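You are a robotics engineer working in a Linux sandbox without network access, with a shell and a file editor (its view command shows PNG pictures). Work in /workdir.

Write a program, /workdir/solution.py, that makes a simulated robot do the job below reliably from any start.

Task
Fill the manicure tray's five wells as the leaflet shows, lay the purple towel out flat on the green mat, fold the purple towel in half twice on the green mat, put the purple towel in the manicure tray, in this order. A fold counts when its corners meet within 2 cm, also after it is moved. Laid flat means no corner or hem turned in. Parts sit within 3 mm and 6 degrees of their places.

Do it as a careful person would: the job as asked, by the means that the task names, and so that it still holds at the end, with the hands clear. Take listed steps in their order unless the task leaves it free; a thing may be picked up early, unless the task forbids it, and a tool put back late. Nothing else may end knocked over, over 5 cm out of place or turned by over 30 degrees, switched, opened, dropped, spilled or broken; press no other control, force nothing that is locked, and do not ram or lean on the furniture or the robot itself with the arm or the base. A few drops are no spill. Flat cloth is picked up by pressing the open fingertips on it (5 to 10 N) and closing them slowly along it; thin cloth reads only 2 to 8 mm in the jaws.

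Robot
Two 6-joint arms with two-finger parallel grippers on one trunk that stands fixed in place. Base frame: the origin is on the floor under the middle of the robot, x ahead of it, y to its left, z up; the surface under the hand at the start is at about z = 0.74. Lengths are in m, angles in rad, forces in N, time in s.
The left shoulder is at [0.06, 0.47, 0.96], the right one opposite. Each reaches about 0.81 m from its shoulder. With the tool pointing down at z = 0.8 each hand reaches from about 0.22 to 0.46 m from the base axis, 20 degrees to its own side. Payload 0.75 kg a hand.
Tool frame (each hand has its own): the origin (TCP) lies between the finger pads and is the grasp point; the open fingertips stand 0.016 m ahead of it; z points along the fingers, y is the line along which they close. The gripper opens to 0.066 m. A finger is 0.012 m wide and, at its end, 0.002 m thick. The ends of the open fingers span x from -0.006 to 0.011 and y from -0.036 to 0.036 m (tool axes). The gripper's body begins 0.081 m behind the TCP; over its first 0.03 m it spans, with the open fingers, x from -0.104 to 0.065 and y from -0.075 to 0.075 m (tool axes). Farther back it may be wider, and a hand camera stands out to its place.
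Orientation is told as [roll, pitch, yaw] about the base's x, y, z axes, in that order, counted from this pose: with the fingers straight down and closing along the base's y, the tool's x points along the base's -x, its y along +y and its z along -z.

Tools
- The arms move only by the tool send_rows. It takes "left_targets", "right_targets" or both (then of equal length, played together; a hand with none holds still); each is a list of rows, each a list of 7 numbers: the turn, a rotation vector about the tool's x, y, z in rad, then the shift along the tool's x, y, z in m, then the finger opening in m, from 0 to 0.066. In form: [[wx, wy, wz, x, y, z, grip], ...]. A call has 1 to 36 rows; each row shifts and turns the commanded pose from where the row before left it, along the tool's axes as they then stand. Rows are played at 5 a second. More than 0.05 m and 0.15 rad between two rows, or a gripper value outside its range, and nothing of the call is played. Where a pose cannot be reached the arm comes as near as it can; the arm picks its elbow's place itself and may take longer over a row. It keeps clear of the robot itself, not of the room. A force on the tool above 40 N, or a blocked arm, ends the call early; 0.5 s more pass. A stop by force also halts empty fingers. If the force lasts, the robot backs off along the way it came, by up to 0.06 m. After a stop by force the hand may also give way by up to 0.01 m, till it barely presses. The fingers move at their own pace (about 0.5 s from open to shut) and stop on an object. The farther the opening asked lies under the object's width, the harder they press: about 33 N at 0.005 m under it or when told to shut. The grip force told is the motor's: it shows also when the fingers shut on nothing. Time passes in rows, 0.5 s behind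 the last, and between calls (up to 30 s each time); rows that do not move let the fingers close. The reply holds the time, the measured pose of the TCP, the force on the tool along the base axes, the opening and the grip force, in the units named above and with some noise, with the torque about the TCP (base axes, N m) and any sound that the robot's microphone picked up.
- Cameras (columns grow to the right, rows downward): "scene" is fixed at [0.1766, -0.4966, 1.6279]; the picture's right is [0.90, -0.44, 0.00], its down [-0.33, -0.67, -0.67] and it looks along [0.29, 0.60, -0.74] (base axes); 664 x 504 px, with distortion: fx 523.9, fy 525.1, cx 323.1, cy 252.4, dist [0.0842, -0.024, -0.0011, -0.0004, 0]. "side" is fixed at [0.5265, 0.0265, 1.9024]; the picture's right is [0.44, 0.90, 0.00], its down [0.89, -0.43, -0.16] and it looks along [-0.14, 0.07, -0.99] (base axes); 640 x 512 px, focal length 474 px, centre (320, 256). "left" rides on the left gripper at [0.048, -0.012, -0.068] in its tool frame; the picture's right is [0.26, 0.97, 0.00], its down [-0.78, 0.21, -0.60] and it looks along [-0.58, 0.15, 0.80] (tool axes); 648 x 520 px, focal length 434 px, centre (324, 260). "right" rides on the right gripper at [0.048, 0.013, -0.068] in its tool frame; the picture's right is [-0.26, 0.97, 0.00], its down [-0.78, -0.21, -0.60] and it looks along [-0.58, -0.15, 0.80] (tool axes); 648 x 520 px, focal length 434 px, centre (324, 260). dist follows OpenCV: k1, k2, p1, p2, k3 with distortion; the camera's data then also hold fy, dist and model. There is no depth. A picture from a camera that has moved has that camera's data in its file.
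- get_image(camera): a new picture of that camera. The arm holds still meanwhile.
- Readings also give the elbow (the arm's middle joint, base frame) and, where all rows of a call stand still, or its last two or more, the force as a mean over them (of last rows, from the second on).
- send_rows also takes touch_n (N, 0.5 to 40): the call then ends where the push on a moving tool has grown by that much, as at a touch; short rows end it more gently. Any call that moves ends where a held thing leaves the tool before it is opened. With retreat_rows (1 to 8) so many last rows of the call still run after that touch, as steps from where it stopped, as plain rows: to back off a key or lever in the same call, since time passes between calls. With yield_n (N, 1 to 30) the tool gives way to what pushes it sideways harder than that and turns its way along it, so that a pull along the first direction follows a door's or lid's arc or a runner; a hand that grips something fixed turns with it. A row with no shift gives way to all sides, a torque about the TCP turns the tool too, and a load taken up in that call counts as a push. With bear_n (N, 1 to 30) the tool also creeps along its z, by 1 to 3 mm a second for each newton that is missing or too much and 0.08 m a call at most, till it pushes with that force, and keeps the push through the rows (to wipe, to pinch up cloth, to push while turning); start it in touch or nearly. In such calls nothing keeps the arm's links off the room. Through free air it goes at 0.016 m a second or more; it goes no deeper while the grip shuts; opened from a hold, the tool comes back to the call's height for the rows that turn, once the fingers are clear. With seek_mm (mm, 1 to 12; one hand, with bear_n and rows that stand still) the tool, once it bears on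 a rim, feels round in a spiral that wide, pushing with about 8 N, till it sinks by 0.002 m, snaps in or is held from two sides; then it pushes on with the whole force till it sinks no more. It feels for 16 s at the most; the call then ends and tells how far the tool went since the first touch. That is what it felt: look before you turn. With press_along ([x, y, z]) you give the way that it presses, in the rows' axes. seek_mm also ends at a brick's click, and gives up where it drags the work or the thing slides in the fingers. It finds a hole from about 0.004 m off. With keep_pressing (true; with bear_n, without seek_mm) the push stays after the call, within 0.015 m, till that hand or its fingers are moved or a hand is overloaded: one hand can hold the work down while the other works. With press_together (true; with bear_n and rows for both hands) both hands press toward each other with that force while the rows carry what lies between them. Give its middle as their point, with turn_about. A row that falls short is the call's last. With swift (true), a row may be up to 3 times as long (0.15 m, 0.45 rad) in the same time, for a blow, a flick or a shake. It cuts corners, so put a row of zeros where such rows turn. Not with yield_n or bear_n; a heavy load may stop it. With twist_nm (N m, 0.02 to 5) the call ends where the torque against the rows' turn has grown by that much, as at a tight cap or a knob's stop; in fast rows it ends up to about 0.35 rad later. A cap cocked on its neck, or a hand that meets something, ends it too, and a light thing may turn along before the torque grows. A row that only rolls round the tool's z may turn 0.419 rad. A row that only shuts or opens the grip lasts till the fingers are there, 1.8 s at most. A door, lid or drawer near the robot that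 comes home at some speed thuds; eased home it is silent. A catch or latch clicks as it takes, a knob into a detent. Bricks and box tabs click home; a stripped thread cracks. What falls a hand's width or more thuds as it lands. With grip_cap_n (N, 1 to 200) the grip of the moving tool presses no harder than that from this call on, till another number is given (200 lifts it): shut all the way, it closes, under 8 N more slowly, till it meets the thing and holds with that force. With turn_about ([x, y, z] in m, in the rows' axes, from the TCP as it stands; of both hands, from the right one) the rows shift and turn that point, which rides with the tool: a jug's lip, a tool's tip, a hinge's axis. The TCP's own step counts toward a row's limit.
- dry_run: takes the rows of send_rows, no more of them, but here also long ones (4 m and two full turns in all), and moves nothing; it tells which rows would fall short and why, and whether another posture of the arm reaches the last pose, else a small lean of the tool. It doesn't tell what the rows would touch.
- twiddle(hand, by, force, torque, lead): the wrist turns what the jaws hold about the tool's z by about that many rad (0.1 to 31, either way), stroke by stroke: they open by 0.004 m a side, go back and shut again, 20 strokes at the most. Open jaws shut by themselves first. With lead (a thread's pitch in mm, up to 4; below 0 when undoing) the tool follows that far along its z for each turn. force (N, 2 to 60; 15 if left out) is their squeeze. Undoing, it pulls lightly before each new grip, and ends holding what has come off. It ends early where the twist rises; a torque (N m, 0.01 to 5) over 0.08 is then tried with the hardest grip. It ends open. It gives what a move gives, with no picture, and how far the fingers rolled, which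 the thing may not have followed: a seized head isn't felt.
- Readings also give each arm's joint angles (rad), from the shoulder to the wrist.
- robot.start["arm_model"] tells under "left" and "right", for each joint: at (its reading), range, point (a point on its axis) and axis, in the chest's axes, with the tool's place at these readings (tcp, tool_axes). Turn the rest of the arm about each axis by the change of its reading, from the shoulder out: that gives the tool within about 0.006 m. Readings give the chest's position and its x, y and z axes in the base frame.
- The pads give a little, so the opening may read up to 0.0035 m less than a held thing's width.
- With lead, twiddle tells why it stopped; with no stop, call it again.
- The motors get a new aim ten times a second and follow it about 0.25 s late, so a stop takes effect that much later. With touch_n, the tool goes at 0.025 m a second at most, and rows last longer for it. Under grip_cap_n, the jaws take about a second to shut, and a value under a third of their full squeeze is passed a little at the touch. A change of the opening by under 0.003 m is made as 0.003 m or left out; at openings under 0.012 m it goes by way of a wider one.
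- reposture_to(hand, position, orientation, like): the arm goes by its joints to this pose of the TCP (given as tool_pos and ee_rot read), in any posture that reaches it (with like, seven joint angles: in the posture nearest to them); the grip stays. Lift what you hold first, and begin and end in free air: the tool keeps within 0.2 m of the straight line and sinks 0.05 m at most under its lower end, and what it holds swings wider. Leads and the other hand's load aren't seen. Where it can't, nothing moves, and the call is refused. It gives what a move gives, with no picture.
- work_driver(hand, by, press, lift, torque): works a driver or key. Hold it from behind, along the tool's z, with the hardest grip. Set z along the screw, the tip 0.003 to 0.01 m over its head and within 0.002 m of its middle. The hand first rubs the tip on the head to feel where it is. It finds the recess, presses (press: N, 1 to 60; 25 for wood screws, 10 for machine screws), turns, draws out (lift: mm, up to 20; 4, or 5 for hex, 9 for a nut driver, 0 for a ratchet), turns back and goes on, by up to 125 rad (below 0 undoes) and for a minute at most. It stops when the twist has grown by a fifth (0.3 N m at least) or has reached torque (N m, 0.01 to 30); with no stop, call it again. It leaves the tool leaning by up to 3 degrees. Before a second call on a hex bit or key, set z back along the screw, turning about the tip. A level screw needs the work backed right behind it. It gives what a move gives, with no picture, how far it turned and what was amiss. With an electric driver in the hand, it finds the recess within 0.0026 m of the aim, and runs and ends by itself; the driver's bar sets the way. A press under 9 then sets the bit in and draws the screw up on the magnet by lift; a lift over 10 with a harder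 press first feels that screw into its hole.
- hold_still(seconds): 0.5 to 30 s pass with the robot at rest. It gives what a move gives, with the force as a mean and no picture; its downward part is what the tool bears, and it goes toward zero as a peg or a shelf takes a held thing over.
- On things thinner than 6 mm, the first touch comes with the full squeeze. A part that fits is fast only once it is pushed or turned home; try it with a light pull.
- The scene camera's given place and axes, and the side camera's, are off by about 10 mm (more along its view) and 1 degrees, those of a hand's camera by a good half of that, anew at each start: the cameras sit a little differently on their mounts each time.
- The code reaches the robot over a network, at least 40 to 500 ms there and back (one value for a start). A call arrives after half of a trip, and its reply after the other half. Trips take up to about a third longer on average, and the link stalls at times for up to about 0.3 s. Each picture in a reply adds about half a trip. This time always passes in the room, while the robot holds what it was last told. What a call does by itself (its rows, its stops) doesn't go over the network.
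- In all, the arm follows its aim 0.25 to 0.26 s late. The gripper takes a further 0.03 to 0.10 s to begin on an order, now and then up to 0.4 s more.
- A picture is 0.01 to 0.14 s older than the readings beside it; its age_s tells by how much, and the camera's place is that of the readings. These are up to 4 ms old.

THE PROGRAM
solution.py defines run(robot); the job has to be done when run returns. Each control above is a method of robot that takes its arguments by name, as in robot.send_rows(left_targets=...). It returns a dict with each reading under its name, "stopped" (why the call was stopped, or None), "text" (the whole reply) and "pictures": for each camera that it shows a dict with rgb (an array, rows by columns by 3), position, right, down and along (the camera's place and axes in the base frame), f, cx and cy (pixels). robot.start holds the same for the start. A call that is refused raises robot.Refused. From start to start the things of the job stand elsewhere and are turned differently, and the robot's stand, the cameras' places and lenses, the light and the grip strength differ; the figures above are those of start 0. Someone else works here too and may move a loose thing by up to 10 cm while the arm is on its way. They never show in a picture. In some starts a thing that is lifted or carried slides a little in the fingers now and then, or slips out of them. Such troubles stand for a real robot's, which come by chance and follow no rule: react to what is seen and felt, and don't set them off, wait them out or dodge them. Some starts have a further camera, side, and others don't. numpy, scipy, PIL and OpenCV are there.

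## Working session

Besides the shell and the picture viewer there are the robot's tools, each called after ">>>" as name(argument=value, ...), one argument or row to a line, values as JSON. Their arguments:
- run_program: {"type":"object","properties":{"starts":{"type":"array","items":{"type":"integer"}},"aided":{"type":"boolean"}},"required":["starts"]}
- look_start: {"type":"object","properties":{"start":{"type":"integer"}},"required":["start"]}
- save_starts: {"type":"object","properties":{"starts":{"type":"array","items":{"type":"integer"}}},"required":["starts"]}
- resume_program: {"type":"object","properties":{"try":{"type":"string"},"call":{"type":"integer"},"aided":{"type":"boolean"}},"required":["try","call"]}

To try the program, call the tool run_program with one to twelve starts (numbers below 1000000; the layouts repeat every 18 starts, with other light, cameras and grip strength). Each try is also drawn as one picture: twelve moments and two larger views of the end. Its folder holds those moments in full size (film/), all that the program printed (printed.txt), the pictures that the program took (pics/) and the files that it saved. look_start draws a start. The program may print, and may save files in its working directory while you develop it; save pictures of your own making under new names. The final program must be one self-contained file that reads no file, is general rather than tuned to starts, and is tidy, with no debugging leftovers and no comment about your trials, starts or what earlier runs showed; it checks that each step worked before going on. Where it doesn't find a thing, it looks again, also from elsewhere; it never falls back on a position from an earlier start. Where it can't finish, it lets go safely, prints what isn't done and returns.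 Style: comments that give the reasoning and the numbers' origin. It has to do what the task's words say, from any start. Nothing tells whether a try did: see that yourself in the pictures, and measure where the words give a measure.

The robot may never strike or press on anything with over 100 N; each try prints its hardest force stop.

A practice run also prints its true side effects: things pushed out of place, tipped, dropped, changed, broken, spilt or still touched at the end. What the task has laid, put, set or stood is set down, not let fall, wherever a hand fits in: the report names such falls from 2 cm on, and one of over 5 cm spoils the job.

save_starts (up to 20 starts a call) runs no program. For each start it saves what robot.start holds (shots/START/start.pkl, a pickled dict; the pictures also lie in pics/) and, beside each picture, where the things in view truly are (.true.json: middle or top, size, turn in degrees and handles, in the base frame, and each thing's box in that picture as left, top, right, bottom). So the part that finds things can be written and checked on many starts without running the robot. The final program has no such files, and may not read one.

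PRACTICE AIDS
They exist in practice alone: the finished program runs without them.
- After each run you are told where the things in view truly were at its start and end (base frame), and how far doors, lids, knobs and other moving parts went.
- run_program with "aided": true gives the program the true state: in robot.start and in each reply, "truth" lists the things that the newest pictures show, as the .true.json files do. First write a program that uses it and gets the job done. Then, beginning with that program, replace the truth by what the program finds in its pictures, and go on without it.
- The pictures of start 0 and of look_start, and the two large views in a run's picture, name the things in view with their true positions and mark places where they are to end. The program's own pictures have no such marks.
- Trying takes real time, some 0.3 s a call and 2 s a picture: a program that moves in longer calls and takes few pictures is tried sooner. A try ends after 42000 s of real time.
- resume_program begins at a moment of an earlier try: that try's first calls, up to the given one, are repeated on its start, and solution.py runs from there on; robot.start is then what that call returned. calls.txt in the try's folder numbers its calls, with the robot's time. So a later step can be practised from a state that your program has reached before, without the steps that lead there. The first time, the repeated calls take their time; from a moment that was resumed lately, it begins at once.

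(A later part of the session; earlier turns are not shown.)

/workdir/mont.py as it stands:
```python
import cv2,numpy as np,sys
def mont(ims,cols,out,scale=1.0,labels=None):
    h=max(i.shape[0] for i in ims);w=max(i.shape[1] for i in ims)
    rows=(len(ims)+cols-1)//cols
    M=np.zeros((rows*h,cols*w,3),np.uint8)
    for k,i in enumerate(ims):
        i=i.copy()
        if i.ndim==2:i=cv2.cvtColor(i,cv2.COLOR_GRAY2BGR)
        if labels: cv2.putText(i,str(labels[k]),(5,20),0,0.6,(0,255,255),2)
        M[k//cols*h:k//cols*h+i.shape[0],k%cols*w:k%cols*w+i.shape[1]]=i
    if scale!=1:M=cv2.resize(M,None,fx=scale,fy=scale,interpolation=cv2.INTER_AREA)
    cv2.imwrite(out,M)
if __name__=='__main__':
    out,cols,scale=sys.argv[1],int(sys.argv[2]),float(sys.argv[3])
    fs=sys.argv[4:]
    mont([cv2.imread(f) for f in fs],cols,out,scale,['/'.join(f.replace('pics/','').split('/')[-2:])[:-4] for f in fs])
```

```bash
cd /workdir && cat src/e_parts.py; cat exp/e15.py exp/dbg.py; cat sum.sh
```

```text
# ======================================================================================
# The five parts, and finding them in pictures
# ======================================================================================

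TRAY_TOP = LANDMARKS["tray"][2]
COMPARTMENT = ((-0.130, -0.12), (0.068, 0.12))   # for the towel, in the tray's frame
TRAY_FLOOR = 0.006                               # of that compartment
WELL_X, WELL_FLOOR = 0.1027, 0.008               # the row of wells


def circle(count):
    return towards((np.arange(count) + 0.5) * 2 * np.pi / count).T


class Part:
    """A part as a stack of convex pieces. Its frame stands in its foot, x pointing at the label."""

    def __init__(self, name, paint, well_y, profiles, grip_z, painted=-1, square=False, label=None):
        """All lengths in mm. `profiles` holds (height, radius) rows for each piece, top piece first;
        `painted` tells which piece has the paint; `label` is (from z, to z, half its angle)."""
        self.name, self.paint, self.square = name, paint, square
        self.profiles = [np.array(profile) / 1000 for profile in profiles]
        ring = 0.88 * np.sign(circle(16)) + 0.12 * circle(16) if square else circle(32)   # rounded corners
        self.solids = [np.vstack([at_height(ring * r, z) for z, r in profile]) for profile in self.profiles]
        self.skin = np.vstack([at_height(ring[::len(ring) // 8] * r, z) for profile in self.profiles
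                               for a, b in zip(profile, profile[1:]) for z, r in np.linspace(a, b, 3)])
        self.height, self.radius = np.vstack(self.profiles).max(axis=0)
        self.grip_z = grip_z / 1000
        self.grip_width = self.width_at(self.grip_z - TIP)   # the fingertips meet the widest place
        self.label = label and (label[0] / 1000, label[1] / 1000, label[2])
        # The leaflet shows the labels facing the towel's compartment.
        self.well = Pose([WELL_X, well_y / 1000, WELL_FLOOR], turn_z(np.pi))
        heights, radii = self.profiles[painted].T
        radius, (low, high) = radii.max(), heights[radii == radii.max()]
        self.middle = UP * (low + high) / 2
        self.within = at_height(circle(12)[np.arange(12) * 5 % 12] * 0.6 * radius,
                                self.middle[2] + np.linspace(-0.42, 0.42, 12) * (high - low))
        # From straight above, the paint shows only in a ring round the cap.
        self.swatches = np.vstack([self.within, at_height(circle(6) * 0.88 * radius, high)])

    def width_at(self, z):
        return 2 * np.interp(z, *np.vstack(self.profiles[::-1]).T)

    def distance(self, points):
        radial = np.abs(points[:, :2]).max(axis=1) if self.square else norm(points[:, :2])
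        flat = np.c_[radial, points[:, 2]]
        return np.min([box_distance(flat, (-1, profile[0, 0]), profile.max(axis=0)[::-1])
                       for profile in self.profiles], axis=0)


# In the order of the leaflet's steps, each with the well that the leaflet gives it.
# The shapes are measured in close-up pictures.
REMOVER = ([(82, 10.5), (98, 10.5), (99, 9.7)], [(0, 17), (1, 17.8), (72, 17.8), (82, 10.5)])
JAR = ([(39.9, 17.9), (40, 17.9)], [(0, 22.1), (24, 22.6), (38, 22.6), (39.9, 20.8)])
POLISH = ([(37, 7.9), (69, 6.4), (70, 5.7)], [(0, 13.5), (1, 14.4), (29, 14.4), (37, 8)])
PARTS = (Part("remover bottle", "blue", 99.8, REMOVER, 66, label=(28, 60, 1.31)),
         Part("nail buffer", "orange", 49.3, ([(0, 12.2), (89.8, 12.2)],), 74, square=True),
         Part("cream jar", "mint", -3.2, JAR, 38, painted=0),
         Part("red polish", "red", -56.2, POLISH, 59, label=(14.5, 26, 0.80)),
         Part("pink polish", "pink", -103.2, POLISH, 59, label=(14.5, 26, 0.80)))


def turn_wells_forward(views, place):
    """Of the four ways round that the nearly square tray may lie, the one whose wells show.

    An empty well is darker than the wood round it, and a filled one is not wood at all.
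    """
    inside, outside = (np.vstack([part.well.p[:2] + circle(12) * (part.radius + beyond) for part in PARTS])
                       for beyond in (-0.003, 0.006))
    shifts = Grid((-0.02, -0.02), (0.021, 0.021), 0.003).xy.reshape(-1, 1, 2)
    best = (-np.inf, None)
    for yaw in place[2] + np.arange(4) * np.pi / 2:
        score = 0
        for view in views:
            wood = np.where(view.paint("wood") & ~view.hidden, np.log(view.value + 0.02), np.nan)
            pixels = [view.project(at_height(spots @ turn_z(yaw)[:2, :2].T + place[:2] + shifts, TABLE_Z + TRAY_TOP))
                      for spots in (outside, inside)]
            step = np.nan_to_num(sample(wood, pixels[0]) - sample(wood, pixels[1])) * view.shows(pixels[0])
            score = score + np.clip(step, -0.3, 0.3).sum(axis=1)
        if score.max() > best[0]:
            best = (score.max(), np.r_[place[:2] + shifts[score.argmax(), 0], wrap(yaw)])
    return best[1]


def rim(view, part, pose):
    """Points (in the part's frame) round its pieces' outlines in a view, with their outward normals."""
    points, normals, in_front = [], [], []
    for corners in part.solids:
        pixels = view.project(pose.outer(corners))
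        ring = cv2.convexHull(pixels.astype(np.float32), returnPoints=False)[:, 0]
        ring = np.r_[ring, ring[0]]
        sides = np.diff(pixels[ring], axis=0)
        run = np.r_[0, np.cumsum(norm(sides))]
        count = 96 // len(part.solids)
        along = np.interp((np.arange(count) + 0.5) * run[-1] / count, run, np.arange(len(run)))
        i = np.minimum(along.astype(int), len(sides) - 1)
        spots = corners[ring[i]] + (along - i)[:, None] * (corners[ring[i + 1]] - corners[ring[i]])
        seen = view.project(pose.outer(spots))
        sunk = np.all(np.abs(view.tray.inner(pose.outer(spots))) < LANDMARKS["tray"] * [0.5, 0.5, 1], axis=1)
        keep = view.shows(seen, 6) & ~(sunk & upright(pose))
        for cover in in_front:
            keep &= hull_gap(seen, cover) > 1
        points.append(spots[keep])
        normals.append(-left_of(unit(sides[i]))[keep])
        in_front.append(pixels)
    return np.vstack(points), np.vstack(normals)


def edge_strength(view, pixels, normals):
    """How clearly (0 to 1) the colour changes across each pixel along its normal."""
    before, after = (sample(view.rgb, pixels + sign * normals) + 0.04 for sign in (-1, 1))
    bright = [colour.sum(axis=-1, keepdims=True) for colour in (before, after)]
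    # Tint counts for more than brightness, which shadows change too.
    step = np.hypot(8 * norm(after / bright[1] - before / bright[0]), np.log(bright[1] / bright[0])[..., 0])
    return step / (step + 0.25) * view.shows(pixels)


TRIAL_STEPS = np.random.default_rng(0).normal(size=(3000, 8)) * np.linspace(0, 1.5, 3000)[:, None] ** 0.5


def fit_outline(views, part, guess, modes):
    """The pose near `guess` at which a part's outline lies on edges in the views.

    Each row of `modes` is a twist by which the guess may well be off. Also returns the share
    of the outline that found an edge.
    """
    modes = np.asarray(modes, float)
    off, support, ticks = np.zeros(len(modes)), 0.0, np.arange(-30, 31)
    # Rounds of random search, each narrower, settle which edges are meant; least squares finish.
    for breadth in (1.0, 0.4, 0.15, 0, 0):
        pose = guess.nudged(off @ modes)
        rates, strengths, noises = [], [], []
        for view in views:
            points, normals = rim(view, part, pose)
            pixels = view.project(pose.outer(points))
            moved = [view.project(pose.nudged(0.01 * mode).outer(points)) - pixels for mode in modes]
            rate = (np.array(moved) * normals).sum(axis=-1).T / 0.01
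            noise = np.hypot(0.5, 0.0004 / view.pixel_size(pose.p))   # pixels; includes the camera's play
            tick = np.maximum(0.08 * breadth * norm(rate), 0.12 * noise)
            where = pixels[:, None] + (tick[:, None] * ticks)[..., None] * normals[:, None]
            strengths.append(edge_strength(view, where, (np.maximum(tick, max(noise, 1))[:, None] * normals)[:, None]))
            rates.append(rate / tick[:, None])
            noises.append(noise / tick)
        if sum(map(len, rates)) < 12:
            return guess, 0.0
        rates, strengths, noises = np.vstack(rates), np.vstack(strengths), np.concatenate(noises)
        rows = np.arange(len(rates))
        if breadth:
            trials = TRIAL_STEPS[:, :len(modes)] * breadth
            reached = np.clip(np.round(trials @ rates.T).astype(int), ticks[0], ticks[-1]) - ticks[0]
            scores = ndimage.gaussian_filter1d(strengths, 1.5, axis=1)[rows, reached].sum(axis=1)
            off = off + trials[np.argmax(scores - 0.5 * ((off + trials) ** 2).sum(axis=1))]
            continue
        peaks = strengths == ndimage.maximum_filter1d(strengths, 13, axis=1)
        nearest = np.argmax(peaks * strengths / (1 + (ticks / (2 * noises[:, None])) ** 2), axis=1)
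        errors, clear = ticks[nearest] / noises, strengths[rows, nearest]
        slopes = rates / noises[:, None]
        weighted = slopes.T * (0.3 * clear / (1 + (errors / 2) ** 2) ** 2)
        off = off + np.linalg.solve(weighted @ slopes + np.eye(len(off)), weighted @ errors - off)
        support = np.mean((np.abs(errors) < 2.2) & (clear > 0.17))
    return guess.nudged(off @ modes), float(support)


def loose_modes(shift, spin=0.0, tilt=0.0):
    """Modes for fit_outline of a thing that rests on the table."""
    modes = np.diag([tilt, tilt, spin, shift, shift, 0.001 + 0.02 * tilt])
    return modes[modes.any(axis=1)]


def painted_share(views, masks, points, fewest=2):
    """For each point, the share of the views showing it (`fewest` at least) in which it has the paint."""
    votes = seen = 0
    for view, mask in zip(views, masks):
        pixels = view.project(points)
        shown = view.shows(pixels)
        votes, seen = votes + shown * sample(mask.view(np.uint8), pixels), seen + shown
    return votes / np.maximum(seen, fewest)


def best_views(views, point, count):
    """The nearest views that show a point."""
    showing = [view for view in views if view.shows(view.project([point]), 15)[0]]
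    return sorted(showing, key=lambda view: view.pixel_size(point))[:count]


def upright(pose):
    return pose.R[2, 2] > 0.97


def fit_part(views, part, guesses, modes):
    """The best fit from several guesses, and its credit: how well (0 to 1) edges and paint bear it out."""
    pose, support = max((fit_outline(views, part, guess, modes) for guess in guesses), key=lambda fit: fit[1])
    views = [view for view in views if view.shows(view.project(pose.outer(part.swatches))).any()]
    if not views:
        return pose, support
    share = painted_share(views, [view.paint(part.paint) for view in views], pose.outer(part.swatches), 1)
    # A label, a cap or a glint may take up much of the paint, so the best spots count.
    return pose, support * min(1.0, np.sort(share)[-3:].mean() / 0.45)


def fit_resting(views, part, guess, shift):
    """Fit a part that stands or lies within about `shift` of a guess, turned any way."""
    if not upright(guess):
        return fit_part(views, part, [guess], loose_modes(shift, 0.15, 0.1))
    spins = np.arange(5) * np.pi / 10 if part.square else [0.0]
    return fit_part(views, part, [Pose(guess.p, guess.R @ turn_z(spin)) for spin in spins],
                    loose_modes(shift, 0.12 * part.square))


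def lying_postures(part):
    """The part on its side at the origin, pointing in each of 16 directions."""
    axes = [turn_z(yaw) @ turn([0, np.pi / 2, 0]) for yaw in np.arange(16) * np.pi / 8]
    return [Pose(UP * part.radius - R @ part.middle, R) for R in axes]


def search_part(views, part, spots):
    """The likeliest pose of a part that stands or lies on one of the spots, and its credit."""
    masks = [cv2.medianBlur(view.paint(part.paint).view(np.uint8), 3) > 0 for view in views]
    round_about = at_height(circle(8) * (1.5 * part.radius + 0.006), 0.0)
    best = (0.0, None)
    for kinds in ([Pose(np.zeros(3), np.eye(3))], lying_postures(part)):
        lift = kinds[0].outer(part.middle)
        share = painted_share(views, masks, spots + lift)
        likely = spots[np.argsort(-share)[:1500]]
        # A wide patch of the same colour is something else.
        spill = painted_share(views, masks, likely[:, None] + lift + round_about).mean(axis=1)
        scores = np.array([painted_share(views, masks, likely[:, None] + posture.outer(part.within)).mean(axis=1)
                           for posture in kinds]) - 0.6 * spill
        for _ in range(3 if len(kinds) == 1 else 4):
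            kind, spot = np.unravel_index(scores.argmax(), scores.shape)
            if scores[kind, spot] < 0.1:
                break
            alike = np.abs(wrap(np.arange(len(kinds)) - kind, len(kinds))) < 6
            scores[np.ix_(alike, norm(likely - likely[spot]) < 0.03)] = 0
            guess = kinds[kind].shifted(likely[spot])
            pose, credit = fit_resting(best_views(views, guess.outer(part.middle), 4), part, guess, 0.004)
            credit *= 1.0 if upright(guess) else 0.9   # likelier to be standing than to have fallen over
            if credit > best[0]:
                best = (credit, pose)
        if best[0] > 0.65:
            break
    return best[1], best[0]


def read_label(views, part, pose):
    """By how much a standing bottle's label is turned from its frame's x, and how sure that is (rad)."""
    low, high, half = part.label
    ring = circle(240)
    angles = heading(ring.T)
    votes = np.zeros(len(ring))
    # Three rows on the label, and one each just below and above it, where the paint runs all round.
    heights = np.r_[low + np.array([0.1, 0.5, 0.9]) * (high - low), high + 0.002, low - 0.003]
    if np.all(np.abs(views[0].tray.inner(pose.p)) < LANDMARKS["tray"] * [0.5, 0.5, 0.7]):
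        heights = heights[:-1]   # a well hides the lowest row
    for view in best_views(views, pose.outer(part.middle), 6):
        own, support = fit_outline([view], part, pose, loose_modes(0.001))
        pixels = view.project(own.outer([at_height(ring * part.radius, z) for z in heights]))
        facing = ring @ unit(own.inner(view.pose.p) - UP * high)[:2]
        # At a grazing angle the gloss makes the paint look as pale as the label.
        clear = (facing > 0.33) & view.shows(pixels).all(axis=0) & (support > 0.45)
        clear &= sample(view.paint(part.paint).view(np.uint8), pixels[3:]).min(axis=0) > 0.5
        sat = sample(view.sat, pixels)
        paleness = 1 - sat[:3].mean(axis=0) / (0.6 * sat[3:].mean(axis=0) + 1e-3)
        votes += clear * np.clip(2 * paleness, -1, 1) * (facing * 0.001 / view.pixel_size(pose.p)) ** 2
    scores = (np.abs(wrap(angles[:, None] - angles)) < half) @ votes
    plausible = scores > scores.max() - 0.5
    middle = heading(ring[plausible].mean(axis=0))
    return middle, np.abs(wrap(angles[plausible] - middle)).max()
_run=run
@spied
def run(robot):
    VERB.clear()
    if robot.start['t']<1: return _run(robot)
    b,tag,ex=restore(robot);t=Towel(b);exec(PRE)
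    S=['fold_lengthwise','fold_across','even_out','stow']
    if tag in S:
        q=ex['q']
        for n in S[S.index(tag):]: q=getattr(t,n)(*(q if n=='stow' else [q]))
    else:
        t.last_seen=np.array(ex['at']);t.run()
    f=Filling(b)
    for p in PARTS: f.seat(p)
SPYPICS=[]
PRE=""

# ---- development only ----
import pickle, time, traceback
np.set_printoptions(precision=1, suppress=True, linewidth=200)
LOG=[]; TRUTH={}; T0=time.time()
def T_up(r):
    for t in r.get('truth') or []: TRUTH[t['name']+('T' if 'top' in t else '')]=t
class Spy:
    def __init__(s,robot): s._r=robot; s.start=robot.start; s.Refused=robot.Refused; s.n=0; s.t=0; T_up(robot.start)
    def __getattr__(s,name):
        def f(**kw):
            s.n+=1; r=getattr(s._r,name)(**kw); T_up(r); s.t=r.get('t',s.t)
            if name=='get_image': s.pic=r['pictures'][kw['camera']]
            ex={k:r[k] for k in r if k not in s.start and 'allow' not in k and 'mean' not in k and k not in('taken','truth','stops so far')}
            if ex or r['stopped']: note('!!',name,r['stopped'],ex)
            return r
        return f
SPY=None
import builtins
NOTES=[]
def note(*a): NOTES.append(' '.join(map(str,(f'[{SPY.n} {SPY.t:.0f}s v{len(LOG)}]',)+a)))
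def print(*a,**k): note('##',*a)
_look=Rig.look
def look(self,camera,picture=None):
    v=_look(self,camera,picture); p=dict(picture or SPY.pic)
    p['rgb']=cv2.imencode('.jpg',p['rgb'],[cv2.IMWRITE_JPEG_QUALITY,93,cv2.IMWRITE_JPEG_SAMPLING_FACTOR,cv2.IMWRITE_JPEG_SAMPLING_FACTOR_444])[1]
    v.idx=len(LOG); e=dict(n=SPY.n,cam=camera,pic=p,truth=dict(TRUTH),x=self.cal.x.copy(),slot=self.cal.slot,tools={k:(self.tool(k).p,self.tool(k).R,self.width(k)) for k in SHOULDER})
    LOG.append(e); v.entry=e; LIVE.add(v)
    return v
import weakref
LIVE=weakref.WeakSet()
cv2.setNumThreads(1)
View.__del__=lambda v:hasattr(v,"entry") and freeze(v)
def freeze(v): v.entry.update(pose=(v.pose.p,v.pose.R),gains=v.gains,hidden=np.packbits(v.hidden),joints=v.joints)
Rig.look=look
def dump():
    for v in LIVE: freeze(v)
    pickle.dump(LOG,open('log.pkl','wb'))
def spied(f):
    def run(robot):
        global SPY
        SPY=Spy(robot)
        try: f(SPY)
        except Exception: note(traceback.format_exc()[-900:]);builtins.print(traceback.format_exc()[-200:])
        dump(); note('end real',round(time.time()-T0),'cpu',round(time.process_time()),'MB',__import__('resource').getrusage(0).ru_maxrss//1000);open('notes.txt','w').write('\n'.join(NOTES)+'\n');builtins.print(NOTES[-1])
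    return run
NM=dict(zip(PARTS,['remover bottle','nail buffer block','cuticle cream jar','red polish bottle','pink polish bottle']))
def true_pose(b,part):
    if NM[part] not in TRUTH: return None
    W=b.mat@Pose(at_height(TRUTH['green matT']['top'],.74),np.eye(3)).inv();t=TRUTH[NM[part]]
    return W@Pose(t['centre'],turn_z(np.radians(t['yaw']-90))),t['tilt']
def vs_truth(b,part,pose):
    t=true_pose(b,part)
    if t is None: return ''
    return 'err',(pose.outer(UP*part.height/2)-t[0].p)*1000,'yaw %.0f'%np.degrees(wrap(heading(pose.R[:,0])-heading(t[0].R[:,0]),np.pi/2 if part.square else 2*np.pi)),'tilt %.0f/%s'%(np.degrees(np.arccos(min(1,pose.R[2,2]))),t[1])
def hook(cls,name,after=None,before=None):
    f=getattr(cls,name)
    def g(self,*a,**k):
        if before: before(self,*a)
        r=f(self,*a,**k)
        if after: after(self,r,*a)
        return r
    setattr(cls,name,g)
_fp=fit_part;LAST=[0]
def fit_part(views,part,guesses,modes):
    pose,c=_fp(views,part,guesses,modes);LAST[0]=round(float(c),2)
    for v in views: v.entry['fit']=(PARTS.index(part),pose.p,pose.R,c,guesses[0].p,guesses[0].R,np.array(modes))
    return pose,c
hook(Filling,'locate',lambda s,r,p:note('locate',p.name,r.p*1000,LAST,*vs_truth(s.bench,p,r)))
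hook(Filling,'plan',lambda s,r,*a:note('plan',r[0],'lean',LEANS[r[1][1]],r[2].p*1000))
hook(Filling,'expect',lambda s,r,k,*a:note('expect',LAST,'miss',s.rig.miss(k)*1000))
hook(Filling,'measure_hold',lambda s,r,k,*a:note('hold',LAST,'w %.1f'%(s.rig.width(k)*1000),s.bench.loads[k][1].p*1000,'miss',s.rig.miss(k)*1000,*vs_truth(s.bench,s.bench.loads[k][0],r)))
hook(Filling,'release',before=lambda s,k,p:note('release miss',s.rig.miss(k)*1000,'tray',s.rig.cal.x[s.rig.cal.slot['tray']]*1000))
hook(Bench,'sweep',before=lambda s:note('sweep'))
def _mv(s,r,paths,step=0.03,*a):
    if step<=0.01 and VERB: note('   miss',*[s.miss(k)*1000 for k in paths])
VERB=[1]
hook(Rig,'follow',_mv)
def _tr(s,r,views):
    W=s.mat@Pose(at_height(TRUTH['green matT']['top'],.74),np.eye(3)).inv() if TRUTH else None
    for v in views: v.entry['x']=s.cal.x.copy()
    if W and VERB:
        t=W.inv()@s.tray;tt=TRUTH['manicure tray'];note('   reg',r,'tray err',(t.p-tt['centre'])[:2]*1000,'%.1f'%(np.degrees(heading(t.R[:,0]))-tt['yaw']),tt['centre'])
hook(Bench,'register',_tr)
import os,glob
def _enc(o):
    if isinstance(o,Pose): return ('P',o.p,o.R)
    if isinstance(o,Part): return ('Q',PARTS.index(o))
    if isinstance(o,dict): return ('D',[(_enc(k),_enc(v)) for k,v in o.items()])
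    return ('V',o)
def _dec(o):
    return Pose(o[1],o[2]) if o[0]=='P' else PARTS[o[1]] if o[0]=='Q' else {_dec(k):_dec(v) for k,v in o[1]} if o[0]=='D' else o[1]
def ckpt(b,tag,**extra):
    g=b.rig
    d=dict(tag=tag,t=SPY.t,q=np.r_[g.reply['left_joint angles'],g.reply['right_joint angles']],cal=_enc(vars(g.cal)),places=_enc(b.places),extra=_enc(extra),truth=dict(TRUTH),reply={k:v for k,v in g.reply.items() if k!='pictures'},
           rig=_enc({k:v for k,v in vars(g).items() if k not in('robot','reply','cal')}))
    pickle.dump(d,open(f'ckpt_{SPY.n}.pkl','wb'));note('CKPT',tag)
def restore(robot):
    s=robot.start;best=None
    C=[pickle.load(open(f,'rb')) for f in glob.glob('/workdir/runs/*/ckpt_*.pkl')] if not EMB else pickle.loads(__import__('base64').b64decode(EMB))
    q=np.r_[s['left_joint angles'],s['right_joint angles']] if 'left_joint angles' in s else None
    d=min(C,key=lambda d:abs(d['t']-s['t'])*.01+(0 if q is None else norm(d['q']-q)))
    note('restored',d['tag'],d['t'],s['t'],None if q is None else norm(d['q']-q))
    g=Rig.__new__(Rig);vars(g).update(_dec(d['rig']));g.robot=robot;g.reply=d['reply'];g.cal=Calibration.__new__(Calibration);vars(g.cal).update(_dec(d['cal']))
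    b=Bench(g);b.places=_dec(d['places']);TRUTH.update({**d['truth'],**TRUTH})
    return b,d['tag'],_dec(d['extra'])
EMB=None
def tw():
    t=TRUTH.get('purple towel')
    return '' if not t else ' '.join(','.join('%d'%round(x*1000-(740 if i==2 else 0)) for i,x in enumerate(c)) for c in t['own_corners'])+' open %s top %d'%(t['lies_open'],t['top_z']*1000-740)
SPYPICS=[1]
def _spy(s,tag,sides):
    if SPYPICS:
        for k in sides: s.rig.look(k)
    note('  ',tag,*['%s w%.1f f%.0f miss%s F%s'%(k[0],s.rig.width(k)*1000,s.rig.reply[k+'_finger_force'],s.rig.miss(k)[3:]*1000,s.rig.reply[k+'_contact_force']) for k in sides],tw())
Hands.spy=_spy
def _fpr(s,r,views,*a):
    for v in views: v.entry['pts']=[(at_height(s.outline[::2],MAT_Z+.002),(0,255,255))]
    note('footprint %.4f'%s.area,*['%d,%d:%d'%(*(c[0]*1000),np.degrees(c[2])) for c in s.corners()[:7]],'|',tw())
hook(Footprint,'__init__',_fpr)
hook(Towel,'hang',lambda s,r,k:note('hang',k,'L %.3f'%r,'nip',s.rig.tool(k).outer(NIP)*1000-[0,0,740],tw()))
hook(Towel,'free_hem',lambda s,r,f:note('free_hem',r and ({k:p.wide.p*1000 for k,p in r[0].items()},r[1:])))
hook(Towel,'lies_flat',lambda s,r,f:note('flat?',r,*(f.quad()*1000),cdist(f.quad(),f.outline).min(1)*1000))
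_fc=find_corners
def find_corners(views,frame):
    r=_fc(views,frame);note('corners',*[','.join('%d'%round(x) for x in (p+[0,0,frame.p[2]-.74])*1000) for p in r])
    for v in views: v.entry.update(insp=((frame.p[:2],towards(heading(frame.R[:,0])+.85)),frame.p[2]))
    return r
hook(Towel,'loose_corners',lambda s,r,k,c:note('RESULT      measured %.1f'%(pdist(r).max()*1000)))
hook(Footprint,'oblong',before=lambda s,z,p:note('oblong',norm(s.quad()-np.roll(s.quad(),-1,0))*1000,'gap',np.percentile(hull_gap(s.outline,s.quad()),[0,100])*1000))
hook(Bench,'tray_in_place',lambda s,r,v:r or note('tray NOT in place'))
for _n in ('fold_lengthwise','fold_across','even_out','stow'):
    hook(Towel,_n,before=lambda s,q,*a,_n=_n:(note('quad',*(q*1000)),ckpt(s.bench,_n,q=(q,*a) if a else q)))
hook(Towel,'open_out',before=lambda s,f:ckpt(s.bench,'open_out',at=f.middle))
hook(Towel,'spread',before=lambda s,*a:ckpt(s.bench,'spread',at=s.last_seen))
def _spy(s,tag,sides):
    if tag in SPYPICS:
        for k in sides: s.rig.look(k)
    note('  ',tag,*['%s w%.1f nip%s miss%s'%(k[0],s.rig.width(k)*1000,(s.rig.tool(k).outer(NIP)*1000-[0,0,740]).round().astype(int),(s.rig.miss(k)[3:]*1000).round().astype(int)) for k in sides],tw() if tag in SPYPICS else '')
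Hands.spy=_spy
SPYPICS=['up','laid','high','draped']

def truthc(b):
    W=b.mat@Pose(at_height(TRUTH['green matT']['top'],.74),np.eye(3)).inv()
    return W.outer(np.array(TRUTH['purple towel']['own_corners']))
ORDER=[None]
def result(t,tag,q=None):
    if 'purple towel' not in TRUTH: return
    C=truthc(t.bench)*1000
    if tag=='fold1':
        F=ORDER[0]; o=np.argsort(F[:,1]); r,l=o[:2],o[2:]
        r=r[np.argsort(-F[r,0])]; l=l[np.argsort(F[l,0])]; ORDER.append(np.r_[r,l]); TRUTH['order']=ORDER[-1]
    C=C[TRUTH['order']]
    ax=np.array(axes_of(q))
    if norm(q[1]-q[0])>norm(q[3]-q[0]): ax=ax[::-1]
    D=(C[:,:2]-np.array(q[0])*1000)@ax.T
    f=lambda v:','.join('%d'%round(x) for x in v)
    note('RESULT',tag,'A',f(D[0]-D[1]),'B',f(D[3]-D[2]),*(['B-A',f((D[2]+D[3]-D[0]-D[1])/2),'SPREAD %.0f'%cdist(D,D).max()] if tag!='fold1' else []),'|',*[f(np.r_[d,c[2]-740]) for d,c in zip(D,C)],'|',*[f((p-q[0])@ax.T*1000) for p in q[1:]],'turn %.0f'%np.degrees(heading(ax[0])))
hook(Towel,'fold_lengthwise',lambda s,r,q:result(s,'fold1',r),lambda s,q:TRUTH and ORDER.__setitem__(0,truthc(s.bench)))
hook(Towel,'fold_across',lambda s,r,q:result(s,'fold2',r))
hook(Towel,'lay_packet',lambda s,r,c,w:result(s,'stow' if c[1]>.3 else 'even',r))
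def _hand(s,q):
    if 'purple towel' in TRUTH:
        C=truthc(s.bench);note('RESULT hand %+d'%np.sign(np.cross(C[1]-C[0],C[2]-C[1])[2]))
hook(Towel,'fold_lengthwise',before=_hand)
hook(Towel,'swing_packet',lambda s,r,*a:note('   w %.1f'%(s.rig.width('left')*1000)))
ATTEMPTS=4
#!/bin/sh
cd /workdir; for r in runs/$1_*; do echo "== $r"; grep -h 'RESULT\|##' $r/notes.txt | sed 's/|.*//; s/\[[0-9]* [0-9]*s v[0-9]*\]//; s/RESULT//; s/## towel://; s/Not done.*/NOT DONE/; s/Done:.*/DONE/' | tr -s ' ' | tr '\n' ';' | sed 's/ hand /\n /g' | cut -c1-420; echo; done
```

```bash
cd /workdir && cat exp/e19.py; cat exp/lift.py; cat n.sh; cat queue.txt; cat mk.sh
```

```text
@spied
def run(robot):
    VERB.clear()
    L=open('/workdir/queue.txt').read().strip().split('\n');open('/workdir/queue.txt','w').write('\n'.join(L[1:]));note('RESULT VAR',L[0])
    b,tag,ex=restore(robot);t=Towel(b);q=ex['q']
    globals().update(b=b,t=t,h=t.hands,rig=b.rig,Q=q)
    exec(open('/workdir/exp/lift.py').read(),globals());exec(L[0],globals())
SPYPICS=[]
k='left'
def begin(q):
    global c,way
    way=unit(q[2]-q[0]);rig.look('scene');L=truthc(b)[:,:2];m=L.mean(0);c=m+way*((L-m)@way).min()
def say(tag,cams=('right','left')):
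    for x in cams: rig.look(x)
    D=(truthc(b)[TRUTH['order']]-at_height(c,.74))*1000;D[:,:2]=D[:,:2]@np.array([way,left_of(way)]).T
    T=rig.tool(k);f=lambda n:'%d,%d,%d'%(n[:2]@way,n[:2]@left_of(way),n[2]);s=np.sign(T.R[:2,1]@way)
    tips=[f((T.outer(NIP+[0,x*s*rig.width(k)/2,0])-at_height(c,.74))*1000) for x in (-1,1)]
    W=b.mat@Pose(at_height(TRUTH['green matT']['top'],.74),np.eye(3)).inv()
    note(tag,'w%.1f'%(rig.width(k)*1000),'tips',*tips,'F',np.round(rig.reply[k+'_contact_force']),'C',*[','.join('%d'%round(x) for x in d) for d in D],'mid',f((W.outer(np.array(TRUTH['purple towel']['centre']))-at_height(c,.74))*1000))
def side_cam(other,ahead=.035):
    p=at_height(c+ahead*way,MAT_Z+.015);best=None
    for yaw in np.arange(-3.1,3.1,.3):
      for lean in (-.3,0,.3,.6):
        for d in (.2,.24,.3):
            T=b.viewpoint(OTHER[k],p,yaw,d,lean,other=other)
            if T:
                r=(T@rig.cal.mount[OTHER[k]]).p-p;s=abs(unit(r)[:2]@left_of(way))-1.5*d
                if best is None or s>best[0]: best=(s,T,r)
                break
    note('cam',best[2]*1000);return best[1]
def staged(OFF=.01,lead=0.,n=4):
    plan=h.pinch_plan(k,c+OFF*way,way,4,.25)
    b.travel({k:plan.wide.shifted(UP*.09),'right':b.hub('right')},TABLE_Z+.16,grips={k:plan.opening});b.travel({'right':side_cam(plan.wide)})
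    rig.creep({k:plan.wide.shifted(UP*.03)},[.5,1.]);z=h.press_down({k:plan.wide},.03)[k];say('down')
    end=plan.shut.shifted(at_height(lead*plan.across,0.))
    for s in np.linspace(0,1,n+1)[1:]:
        rig.follow({k:[plan.wide.blend(end,s).shifted(UP*z)]},.002,grips={k:plan.opening*(1-s)},grip_cap_n=200,rest=3*int(s==1));say('%.2f'%s)
    h.holding[k]=wrap(h.yaw(k)-heading(plan.across));rig.trim[k][:]=0
    rig.follow({k:[plan.shut.shifted(UP*.045)]},.012);say('up')
    t.swing_packet(c,way,[(.105,.12)],step=.018);say('one')

def spade(d,z,w,roll):
    p=at_height(c+d*way,MAT_Z+z);best=None
    for yaw in (heading(way)+np.pi/2*SG,heading(way)-np.pi/2*SG):
        T=h.astride(p,way,tool_axes(yaw),w,roll)
        if b.allows(k,T,.008): return T
    raise Setback('reach')
SG=1
def scoop(path,roll=.96,w=.06,step=.003):
    T=lambda d,z,w=w,r=roll:spade(d/1000,z/1000,w,r)
    b.travel({k:T(-20,80),OTHER[k]:b.hub(OTHER[k])},TABLE_Z+.16,grips={k:w});note('room',b.room(k,T(-10,0),w,touching=True))
    rig.creep({k:T(-14,8)},[.4,.7,1.]);say('near',[k])
    for d,z in path:
        rig.follow({k:[T(d,z)]},step);say('%d,%d'%(d,z),[k])
    rig.follow({k:[T(d,z+12,0.,.85)]},.002,grips={k:0},grip_cap_n=200,rest=3);say('shut',[k])
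    h.holding[k]=wrap(h.yaw(k)-heading(way));rig.trim[k][:]=0
    h.carry({k:[at_height(c+a*way,MAT_Z+z) for a,z in ((.06,.06),(.105,.12))]},{k:heading(way)},{k:.5*way},step=.018);say('one',[k])
JOINT_LOW[3]=-2.55;JOINT_HIGH[3]=2.55;RESERVE[3]=.4
def slice_in(path,roll=.96,w=.06,step=.004):
    global c
    ax=np.array(axes_of(Q[0]));c=truthc(b)[TRUTH['order']][0,:2]
    def T(x,y,z,w=w,r=roll): return h.astride(at_height(c+np.array([x,y])@ax/1000,MAT_Z+z/1000),way,tool_axes(heading(way)+np.pi/2*SG),w,r)
    x,y,z=path[0]
    b.travel({k:T(x,y-10,80),OTHER[k]:b.hub(OTHER[k])},TABLE_Z+.16,grips={k:w})
    rig.creep({k:T(x,y-3,8)},[.4,.7,1.])
    for p in path:
        rig.follow({k:[T(*p)]},step);say(str(p),[k])
    x,y,z=p
    rig.follow({k:[T(x,y,z+12,0.,.85)]},.002,grips={k:0},grip_cap_n=200,rest=3);say('shut',[k])
    h.holding[k]=wrap(h.yaw(k)-heading(way));rig.trim[k][:]=0
    h.carry({k:[at_height(c+a*way,MAT_Z+z) for a,z in ((.06,.06),(.105,.12))]},{k:heading(way)},{k:.5*way},step=.018);say('one',[k])
#!/bin/sh
cd /workdir; for d in $(ls runs | tail -$1); do echo $d; grep -v "^ \|^Trace\|restored\|end real\|^$\|footprint" runs/$d/notes.txt | sed 's/^\[[0-9]* [0-9]*s //' | cut -c1-${2:-170}; done
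#!/bin/sh
cd /workdir; cat src/*.py exp/dbg.py exp/$1.py > solution.py; python3 -c "exec(open('solution.py').read())"; date
```

```bash
cd /workdir && cat src/d_rig.py; cat dev.py
```

```text
# ======================================================================================
# Moving the arms
# ======================================================================================

OTHER = {"left": "right", "right": "left"}


class Setback(Exception):
    """A step went wrong in a way that a fresh look and a new attempt may mend."""


class Failure(Exception):
    """The job cannot be finished."""


def box_points(low, high, spacing):
    """Points that cover the surface of a box."""
    axes = [np.linspace(a, b, max(2, int(round((b - a) / spacing)) + 1)) for a, b in zip(low, high)]
    points = np.stack(np.meshgrid(*axes), axis=-1).reshape(-1, 3)
    return points[np.any((points == low) | (points == high), axis=1)]


def finger_points():
    points = []
    for z in (0.016, 0.010, 0.003, -0.005, -0.014, -0.024, -0.034, -0.045, -0.057, -0.07):
        x0, x1, y0, y1 = (np.interp(-z, -FINGER[:, 0], FINGER[:, i]) for i in range(1, 5))
        points += [[x, y, z] for x in np.linspace(x0, x1, 2 + int((x1 - x0) / 0.011)) for y in (y0, y1)]
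    return np.array(points)


# The rigid parts of a hand in its tool frame, measured in the other hand's pictures:
# rail, motor and wrist, the bracket on one side, the camera on the other.
HAND_BOXES = (((-0.025, -0.075, -0.105), (0.025, 0.075, -0.081)), ((-0.035, -0.035, -0.235), (0.035, 0.035, -0.105)),
              ((-0.106, -0.028, -0.148), (-0.05, 0.028, -0.103)), ((0.04, -0.025, -0.092), (0.066, 0.025, -0.068)))
HAND_POINTS = np.vstack([box_points(low, high, 0.024) for low, high in HAND_BOXES])
FINGER_POINTS = finger_points()
ELBOW_POINTS = 0.06 * np.vstack([np.eye(3)[:2], -np.eye(3)[:2]])


def jaw_points(width):
    one = FINGER_POINTS + [0, width / 2, 0]
    return np.vstack([one, one * [1, -1, 1]])


def arm_points(side, tool):
    """Points on the hand, without its fingers, on the forearm's underside and flanks, and round the elbow."""
    q = joints_for(side, tool)
    elbow = SHOULDER[side] + turn_z(MIRROR[side] * q[0]) @ turn([0, q[1], 0]) @ UPPER_ARM
    spine = np.linspace(tool.outer([0, 0, -HAND]), elbow, 10)[:7]
    flank = 0.04 * at_height(left_of(outward(side, elbow)), 0.0)
    return np.vstack([tool.outer(HAND_POINTS), spine - 0.035 * UP, spine + flank, spine - flank, elbow + ELBOW_POINTS])


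def box_distance(points, low, high):
    beyond = np.maximum(np.asarray(low) - points, points - np.asarray(high))
    return norm(np.maximum(beyond, 0)) + np.minimum(beyond.max(axis=-1), 0)


class Rig:
    """The robot, driven by true tool poses in the table's frame."""

    def __init__(self, robot):
        self.robot, self.reply = robot, robot.start
        self.cal = Calibration(robot.start)
        self.fixed_cameras = [name for name in robot.start["pictures"] if name not in SHOULDER]
        self.command = {side: read_pose(self.reply, side) for side in SHOULDER}   # rows count from this
        self.aim = dict(self.command)                          # where each tool is meant to be
        self.trim = {side: np.zeros(6) for side in SHOULDER}   # extra command that overcomes friction
        self.grip = {side: OPEN for side in SHOULDER}
        self.adrift = set()                                    # arms whose command is only guessed
        self.gains = {}

    # ---- sensing ----

    def tool(self, side):
        return self.cal.true_tool(side, read_pose(self.reply, side), read_joints(self.reply, side))

    def width(self, side):
        return self.reply[side + "_width"]

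    def look(self, camera, picture=None):
        picture = picture or self.robot.get_image(camera=camera)["pictures"][camera]
        view = View(camera, picture, self.gains.get(camera))
        self.gains[camera] = view.gains
        if camera in SHOULDER:
            view.joints = read_joints(self.reply, camera)
            self.hide_fingers(view, self.width(camera))
        view.pose, view.tray = self.cal.camera_pose(view), self.cal.frame("tray")
        for side in SHOULDER.keys() - {camera}:
            self._hide_arm(view, side)
        return view

    def hide_fingers(self, view, width):
        for sign in (-1, 1):
            for i in range(4):
                corners = view.project(finger_corners(FINGER[i:i + 2], width, sign), self.cal.mount[view.camera])
                view.hidden |= grown(hull_mask(view.shape, corners), 3 if i == 0 else 8)

    def _hide_arm(self, view, side):
        tool = self.tool(side)
        joints = joint_frames(side, read_joints(self.reply, side))[0]
        cube = box_points([-0.045] * 3, [0.045] * 3, 1)
        solids = [tool.outer(box_points(low, high, 1)) for low, high in HAND_BOXES]
        solids += [tool.outer(finger_corners(FINGER, self.width(side), sign)) for sign in (-1, 1)]
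        solids += [np.vstack([cube + joints[i], cube + joints[i + 1]]) for i in (1, 2)]
        mask = np.zeros(view.shape, bool)
        for solid in solids:
            if view.pose.inner(solid)[:, 2].min() > 0.03:
                mask |= hull_mask(view.shape, view.project(solid))
        view.hidden |= grown(mask, 3)

    # ---- moving ----

    def follow(self, paths, step=0.03, grips=None, rest=0, **options):
        """Take one or both tools through their lists of poses, in step with each other.

        `step` is the most metres per row, `grips` the openings to reach evenly on the way,
        and `rest` the number of still rows at the end.
        """
        for side in paths:
            if read_joints(self.reply, side)[2] < 0.2:   # the elbow is bent the wrong way
                self.adrift.add(side)
                self.refresh_command(side)
        lines = {side: [self.command[side]] + [
            within_reach(side, self.cal.reading_for(side, pose).nudged(self.trim[side])) for pose in path]
            for side, path in paths.items()}
        # Rows that each leg needs; a row may turn by 0.15 rad at the most.
        legs = np.max([[max(norm(b.p - a.p) / step, norm(a.twist_to(b)[:3]) / min(0.14, 8 * step), 1e-6)
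                        for a, b in zip(line, line[1:])] for line in lines.values()], axis=0)
        stops = np.r_[0, np.cumsum(legs)]
        count = int(np.ceil(stops[-1]))
        progress = np.interp(np.linspace(0, stops[-1], count + 1), stops, np.arange(len(stops)))
        rows = {}
        for side, line in lines.items():
            poses = [line[int(s)].blend(line[min(int(s) + 1, len(line) - 1)], s % 1) for s in progress]
            poses[1:-1] = [drawn_in(side, pose) for pose in poses[1:-1]]
            openings = np.interp(progress[1:], [0, len(line) - 1], [self.grip[side], {**self.grip, **(grips or {})}[side]])
            moves = [a.inv() @ b for a, b in zip(poses, poses[1:])]
            rows[side] = [[*turn_of(move.R), *move.p, opening] for move, opening in zip(moves, openings)]
            rows[side] += [[0.0] * 6 + [openings[-1]]] * rest
            self.command[side], self.aim[side] = line[-1], paths[side][-1]
        self._play(rows, options)

    def set_jaws(self, openings, **options):
        """Run each named hand's jaws through its list of openings; the arms hold still."""
        self._play({side: [[0.0] * 6 + [opening] for opening in series] for side, series in openings.items()}, options)

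    def _play(self, rows, options):
        for first in range(0, len(next(iter(rows.values()))), 36):   # a call takes 36 rows at the most
            targets = {side + "_targets": np.array(part[first:first + 36], float).tolist() for side, part in rows.items()}
            self.reply = self.robot.send_rows(**targets, **options)
            self.grip.update({side: targets[side + "_targets"][-1][6] for side in rows})
            short = [key for key in self.reply if "out of reach" in key]
            if self.reply["stopped"] or short:
                for side in rows:
                    self.command[side], self.aim[side] = read_pose(self.reply, side), self.tool(side)
                    self.trim[side][:] = 0
                    self.adrift.add(side)
                if self.reply["stopped"]:
                    raise Setback(f"the move was stopped: {self.reply['stopped']}")

    def move(self, side, pose, step=0.03, **options):
        self.follow({side: [pose]}, step, **options)

    def refresh_command(self, side):
        """After a stop, make the commanded pose known again by naming it outright."""
        if side in self.adrift:
            self.adrift.discard(side)
            pose = within_reach(side, self.command[side])
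            try:
                self.reply = self.robot.reposture_to(
                    hand=side, position=pose.p.tolist(), like=np.insert(joints_for(side, pose), 2, 0.0).tolist(),
                    orientation=Rotation.from_matrix(pose.R @ DOWN_POSE).as_euler("xyz").tolist())
                self.command[side] = pose
            except self.robot.Refused:
                pass   # the guess is good to a centimetre, which the trim makes up for

    def miss(self, side):
        """The twist from where the tool is to where it is meant to be."""
        return self.tool(side).twist_to(self.aim[side])

    def retrim(self, side, gain=0.85):
        """Lean the command against the soft joints' lag, for the moves that follow."""
        limit = np.r_[[0.06] * 3, [0.025] * 3]
        self.trim[side] = np.clip(self.trim[side] + gain * self.miss(side), -limit, limit)

    def creep(self, goals, shares, step=0.02):
        """Go straight to the goals in stages, and trim after each.

        Friction holds a joint back by the same amount as long as it keeps its direction,
        so what one stage measures is right for the next.
        """
        starts = dict(self.aim)
        for share in shares:
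            self.follow({side: [starts[side].blend(goal, share)] for side, goal in goals.items()}, step)
            for side in goals:
                self.retrim(side)
import json,pickle,cv2,numpy as np
from mont import mont
def load(s):
    st=pickle.load(open(f'shots/{s}/start.pkl','rb'))
    seen={}
    for c in st['pictures']:
        for t in json.load(open(f'shots/{s}/pics/000_{c}.true.json'))['things']:
            seen[t['name']+('T' if 'top' in t else '')]=t
    return st,seen
def loadpic(path):
    p=json.load(open(path[:-4]+'.json')); p={k:(np.array(v) if isinstance(v,list) else v) for k,v in p.items()}
    p['rgb']=cv2.imread(path)[:,:,::-1].copy(); return p
def proj(p,P):
    R=np.array([p['right'],p['down'],p['along']]); X=(np.array(P)-p['position'])@R.T
    x=X[:,:2]/X[:,2:]
    if 'dist' in p:
        k1,k2,p1,p2,k3=p['dist']; r2=(x**2).sum(1,keepdims=True)
        x=x*(1+k1*r2+k2*r2**2)
    return x*[p['f'],p.get('fy',p['f'])]+[p['cx'],p['cy']],X[:,2]
def rect(c,size,yaw,z,n=40):
    a=np.radians(yaw);R=np.array([[np.cos(a),-np.sin(a)],[np.sin(a),np.cos(a)]])
    C=np.array([[1,1],[1,-1],[-1,-1],[-1,1],[1,1]])*np.array(size[:2])/2@R.T+c[:2]
    P=np.vstack([np.linspace(C[i],C[i+1],n) for i in range(4)])
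    return np.c_[P,np.full(len(P),z)]
import glob,os
def lib():
    return ''.join(open(f).read() for f in sorted(glob.glob('/workdir/src/*.py')))
def views_of(run,G):
    L=pickle.load(open(f'/workdir/runs/{run}/log.pkl','rb'))
    class A:
        log=L
        def __len__(s):return len(L)
        def __getitem__(s,i):
            e=L[i];p=dict(e['pic']);p['rgb']=cv2.imdecode(p['rgb'],1)
            v=G['View'](e['cam'],p,e['gains']);v.pose=G['Pose'](*e['pose']);v.hidden=np.unpackbits(e['hidden'])[:v.shape[0]*v.shape[1]].reshape(v.shape)>0
            v.joints=e["joints"];x=e["x"][e["slot"]["tray"]];v.tray=G["Pose"]([x[0],x[1],.74],G["turn_z"](x[2]));v.e=e;v.bgr=p['rgb'][:,:,::-1].copy();v.idx=i;return v
    return A()
def dots(im,P,c=(0,0,255),r=1):
    for q in np.reshape(P,(-1,2)): cv2.circle(im,tuple(np.clip(np.round(q),-1e4,1e4).astype(int).tolist()),r,c,-1)
    return im
```

```bash
cd /workdir && grep -n "locate pink" runs/075_start37/notes.txt runs/075_start49/notes.txt | cut -c1-170 | head -30; grep -h "locate \(red\|pink\|remover\)" runs/075_*/notes.txt runs/066_*/notes.txt | sed 's/.*locate \([a-z]*\).*yaw \([-0-9]*\).*/\1 \2/' | sort | uniq -c | awk '{printf "%s:%s x%s; ",$2,$3,$1}'
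```

```text
runs/075_start37/notes.txt:48:[206 299s v82] locate pink polish [ 445.6 -171.4  739.5] [0.94] err [-0.2 -0.2 -0.5] yaw -2 tilt 0/0
runs/075_start37/notes.txt:55:[232 343s v88] locate pink polish [379.9  83.6 742.8] [0.99] err [ 0.5  1.  -0.2] yaw -1 tilt 0/0
runs/075_start37/notes.txt:64:[268 403s v100] locate pink polish [481.4 415.4 747.5] [0.98] err [ 0.4 -0.4 -0.5] yaw -25 tilt 0/0
runs/075_start37/notes.txt:73:[304 460s v112] locate pink polish [480.3 416.3 747.6] [0.98] err [ 0.3  0.4 -0.4] yaw -50 tilt 0/0
runs/075_start37/notes.txt:82:[340 518s v124] locate pink polish [479.6 416.2 747.6] [0.97] err [-0.3  0.3 -0.4] yaw -76 tilt 0/0
runs/075_start37/notes.txt:91:[372 562s v134] locate pink polish [477.5 416.4 747.5] [0.98] err [-0.4  0.4 -0.5] yaw 0 tilt 0/0
runs/075_start37/notes.txt:100:[408 623s v146] locate pink polish [473.  417.5 747.6] [0.96] err [ 0.2 -0.4 -0.4] yaw -24 tilt 0/0
runs/075_start37/notes.txt:109:[445 685s v158] locate pink polish [469.6 418.  747.6] [0.98] err [-0.2  0.1 -0.4] yaw -51 tilt 0/0
runs/075_start37/notes.txt:118:[482 748s v170] locate pink polish [466.6 418.1 747.6] [0.97] err [-0.2  0.2 -0.4] yaw -54 tilt 0/0
runs/075_start49/notes.txt:55:[236 348s v90] locate pink polish [ 276.  -234.7  740.1] [0.94] err [-0.1 -0.9  0.1] yaw 3 tilt 0/0
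runs/075_start49/notes.txt:62:[264 398s v97] locate pink polish [341.7  82.1 742.1] [0.97] err [ 0.5  1.  -0.9] yaw -0 tilt 0/0
runs/075_start49/notes.txt:71:[300 458s v109] locate pink polish [431.3 358.8 747.6] [0.99] err [ 0.2 -0.1 -0.4] yaw -28 tilt 0/0
runs/075_start49/notes.txt:80:[336 516s v121] locate pink polish [429.4 359.3 747.6] [0.99] err [ 0.4  0.3 -0.4] yaw -58 tilt 0/0
runs/075_start49/notes.txt:89:[368 560s v131] locate pink polish [427.2 359.8 747.7] [0.99] err [ 0.1 -0.3 -0.3] yaw -1 tilt 0/0
runs/075_start49/notes.txt:98:[404 618s v143] locate pink polish [423.3 361.6 747.7] [0.98] err [-0.6  0.3 -0.3] yaw -30 tilt 0/0
runs/075_start49/notes.txt:107:[440 675s v155] locate pink polish [420.7 362.5 747.7] [1.0] err [-0.3  0.2 -0.3] yaw -58 tilt 0/0
runs/075_start49/notes.txt:116:[472 718s v165] locate pink polish [420.7 362.  747.9] [1.0] err [-0.2 -0.4 -0.1] yaw -2 tilt 0/0
runs/075_start49/notes.txt:125:[508 778s v177] locate pink polish [416.9 364.1 747.8] [0.98] err [-0.  -0.3 -0.2] yaw -27 tilt 0/0
runs/075_start49/notes.txt:134:[544 836s v189] locate pink polish [413.6 364.9 747.7] [1.0] err [-0.3  0.5 -0.3] yaw -55 tilt 0/0
runs/075_start49/notes.txt:143:[580 892s v201] locate pink polish [410.7 366.5 747.6] [1.0] err [-0.2  0.  -0.4] yaw -55 tilt 0/0
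pink:-0 x5; pink:-1 x9; pink:-2 x12; pink:-24 x2; pink:-25 x2; pink:-26 x1; pink:-27 x1; pink:-28 x2; pink:-30 x1; pink:-49 x1; pink:-50 x1; pink:-51 x2; pink:-53 x1; pink:-54 x2; pink:-55 x2; pink:-58 x2; pink:-75 x1; pink:-76 x1; pink:-78 x1; pink:0 x6; pink:1 x12; pink:2 x4; pink:3 x1; pink:4 x2; red:-0 x4; red:-1 x5; red:-3 x2; red:0 x10; red:1 x13; remover:-0 x6; remover:-1 x3; remover:-2 x1; remover:0 x3; remover:1 x9; remover:2 x4; remover:3 x6; remover:4 x1; remover:5 x1; remover:6 x1; 
```

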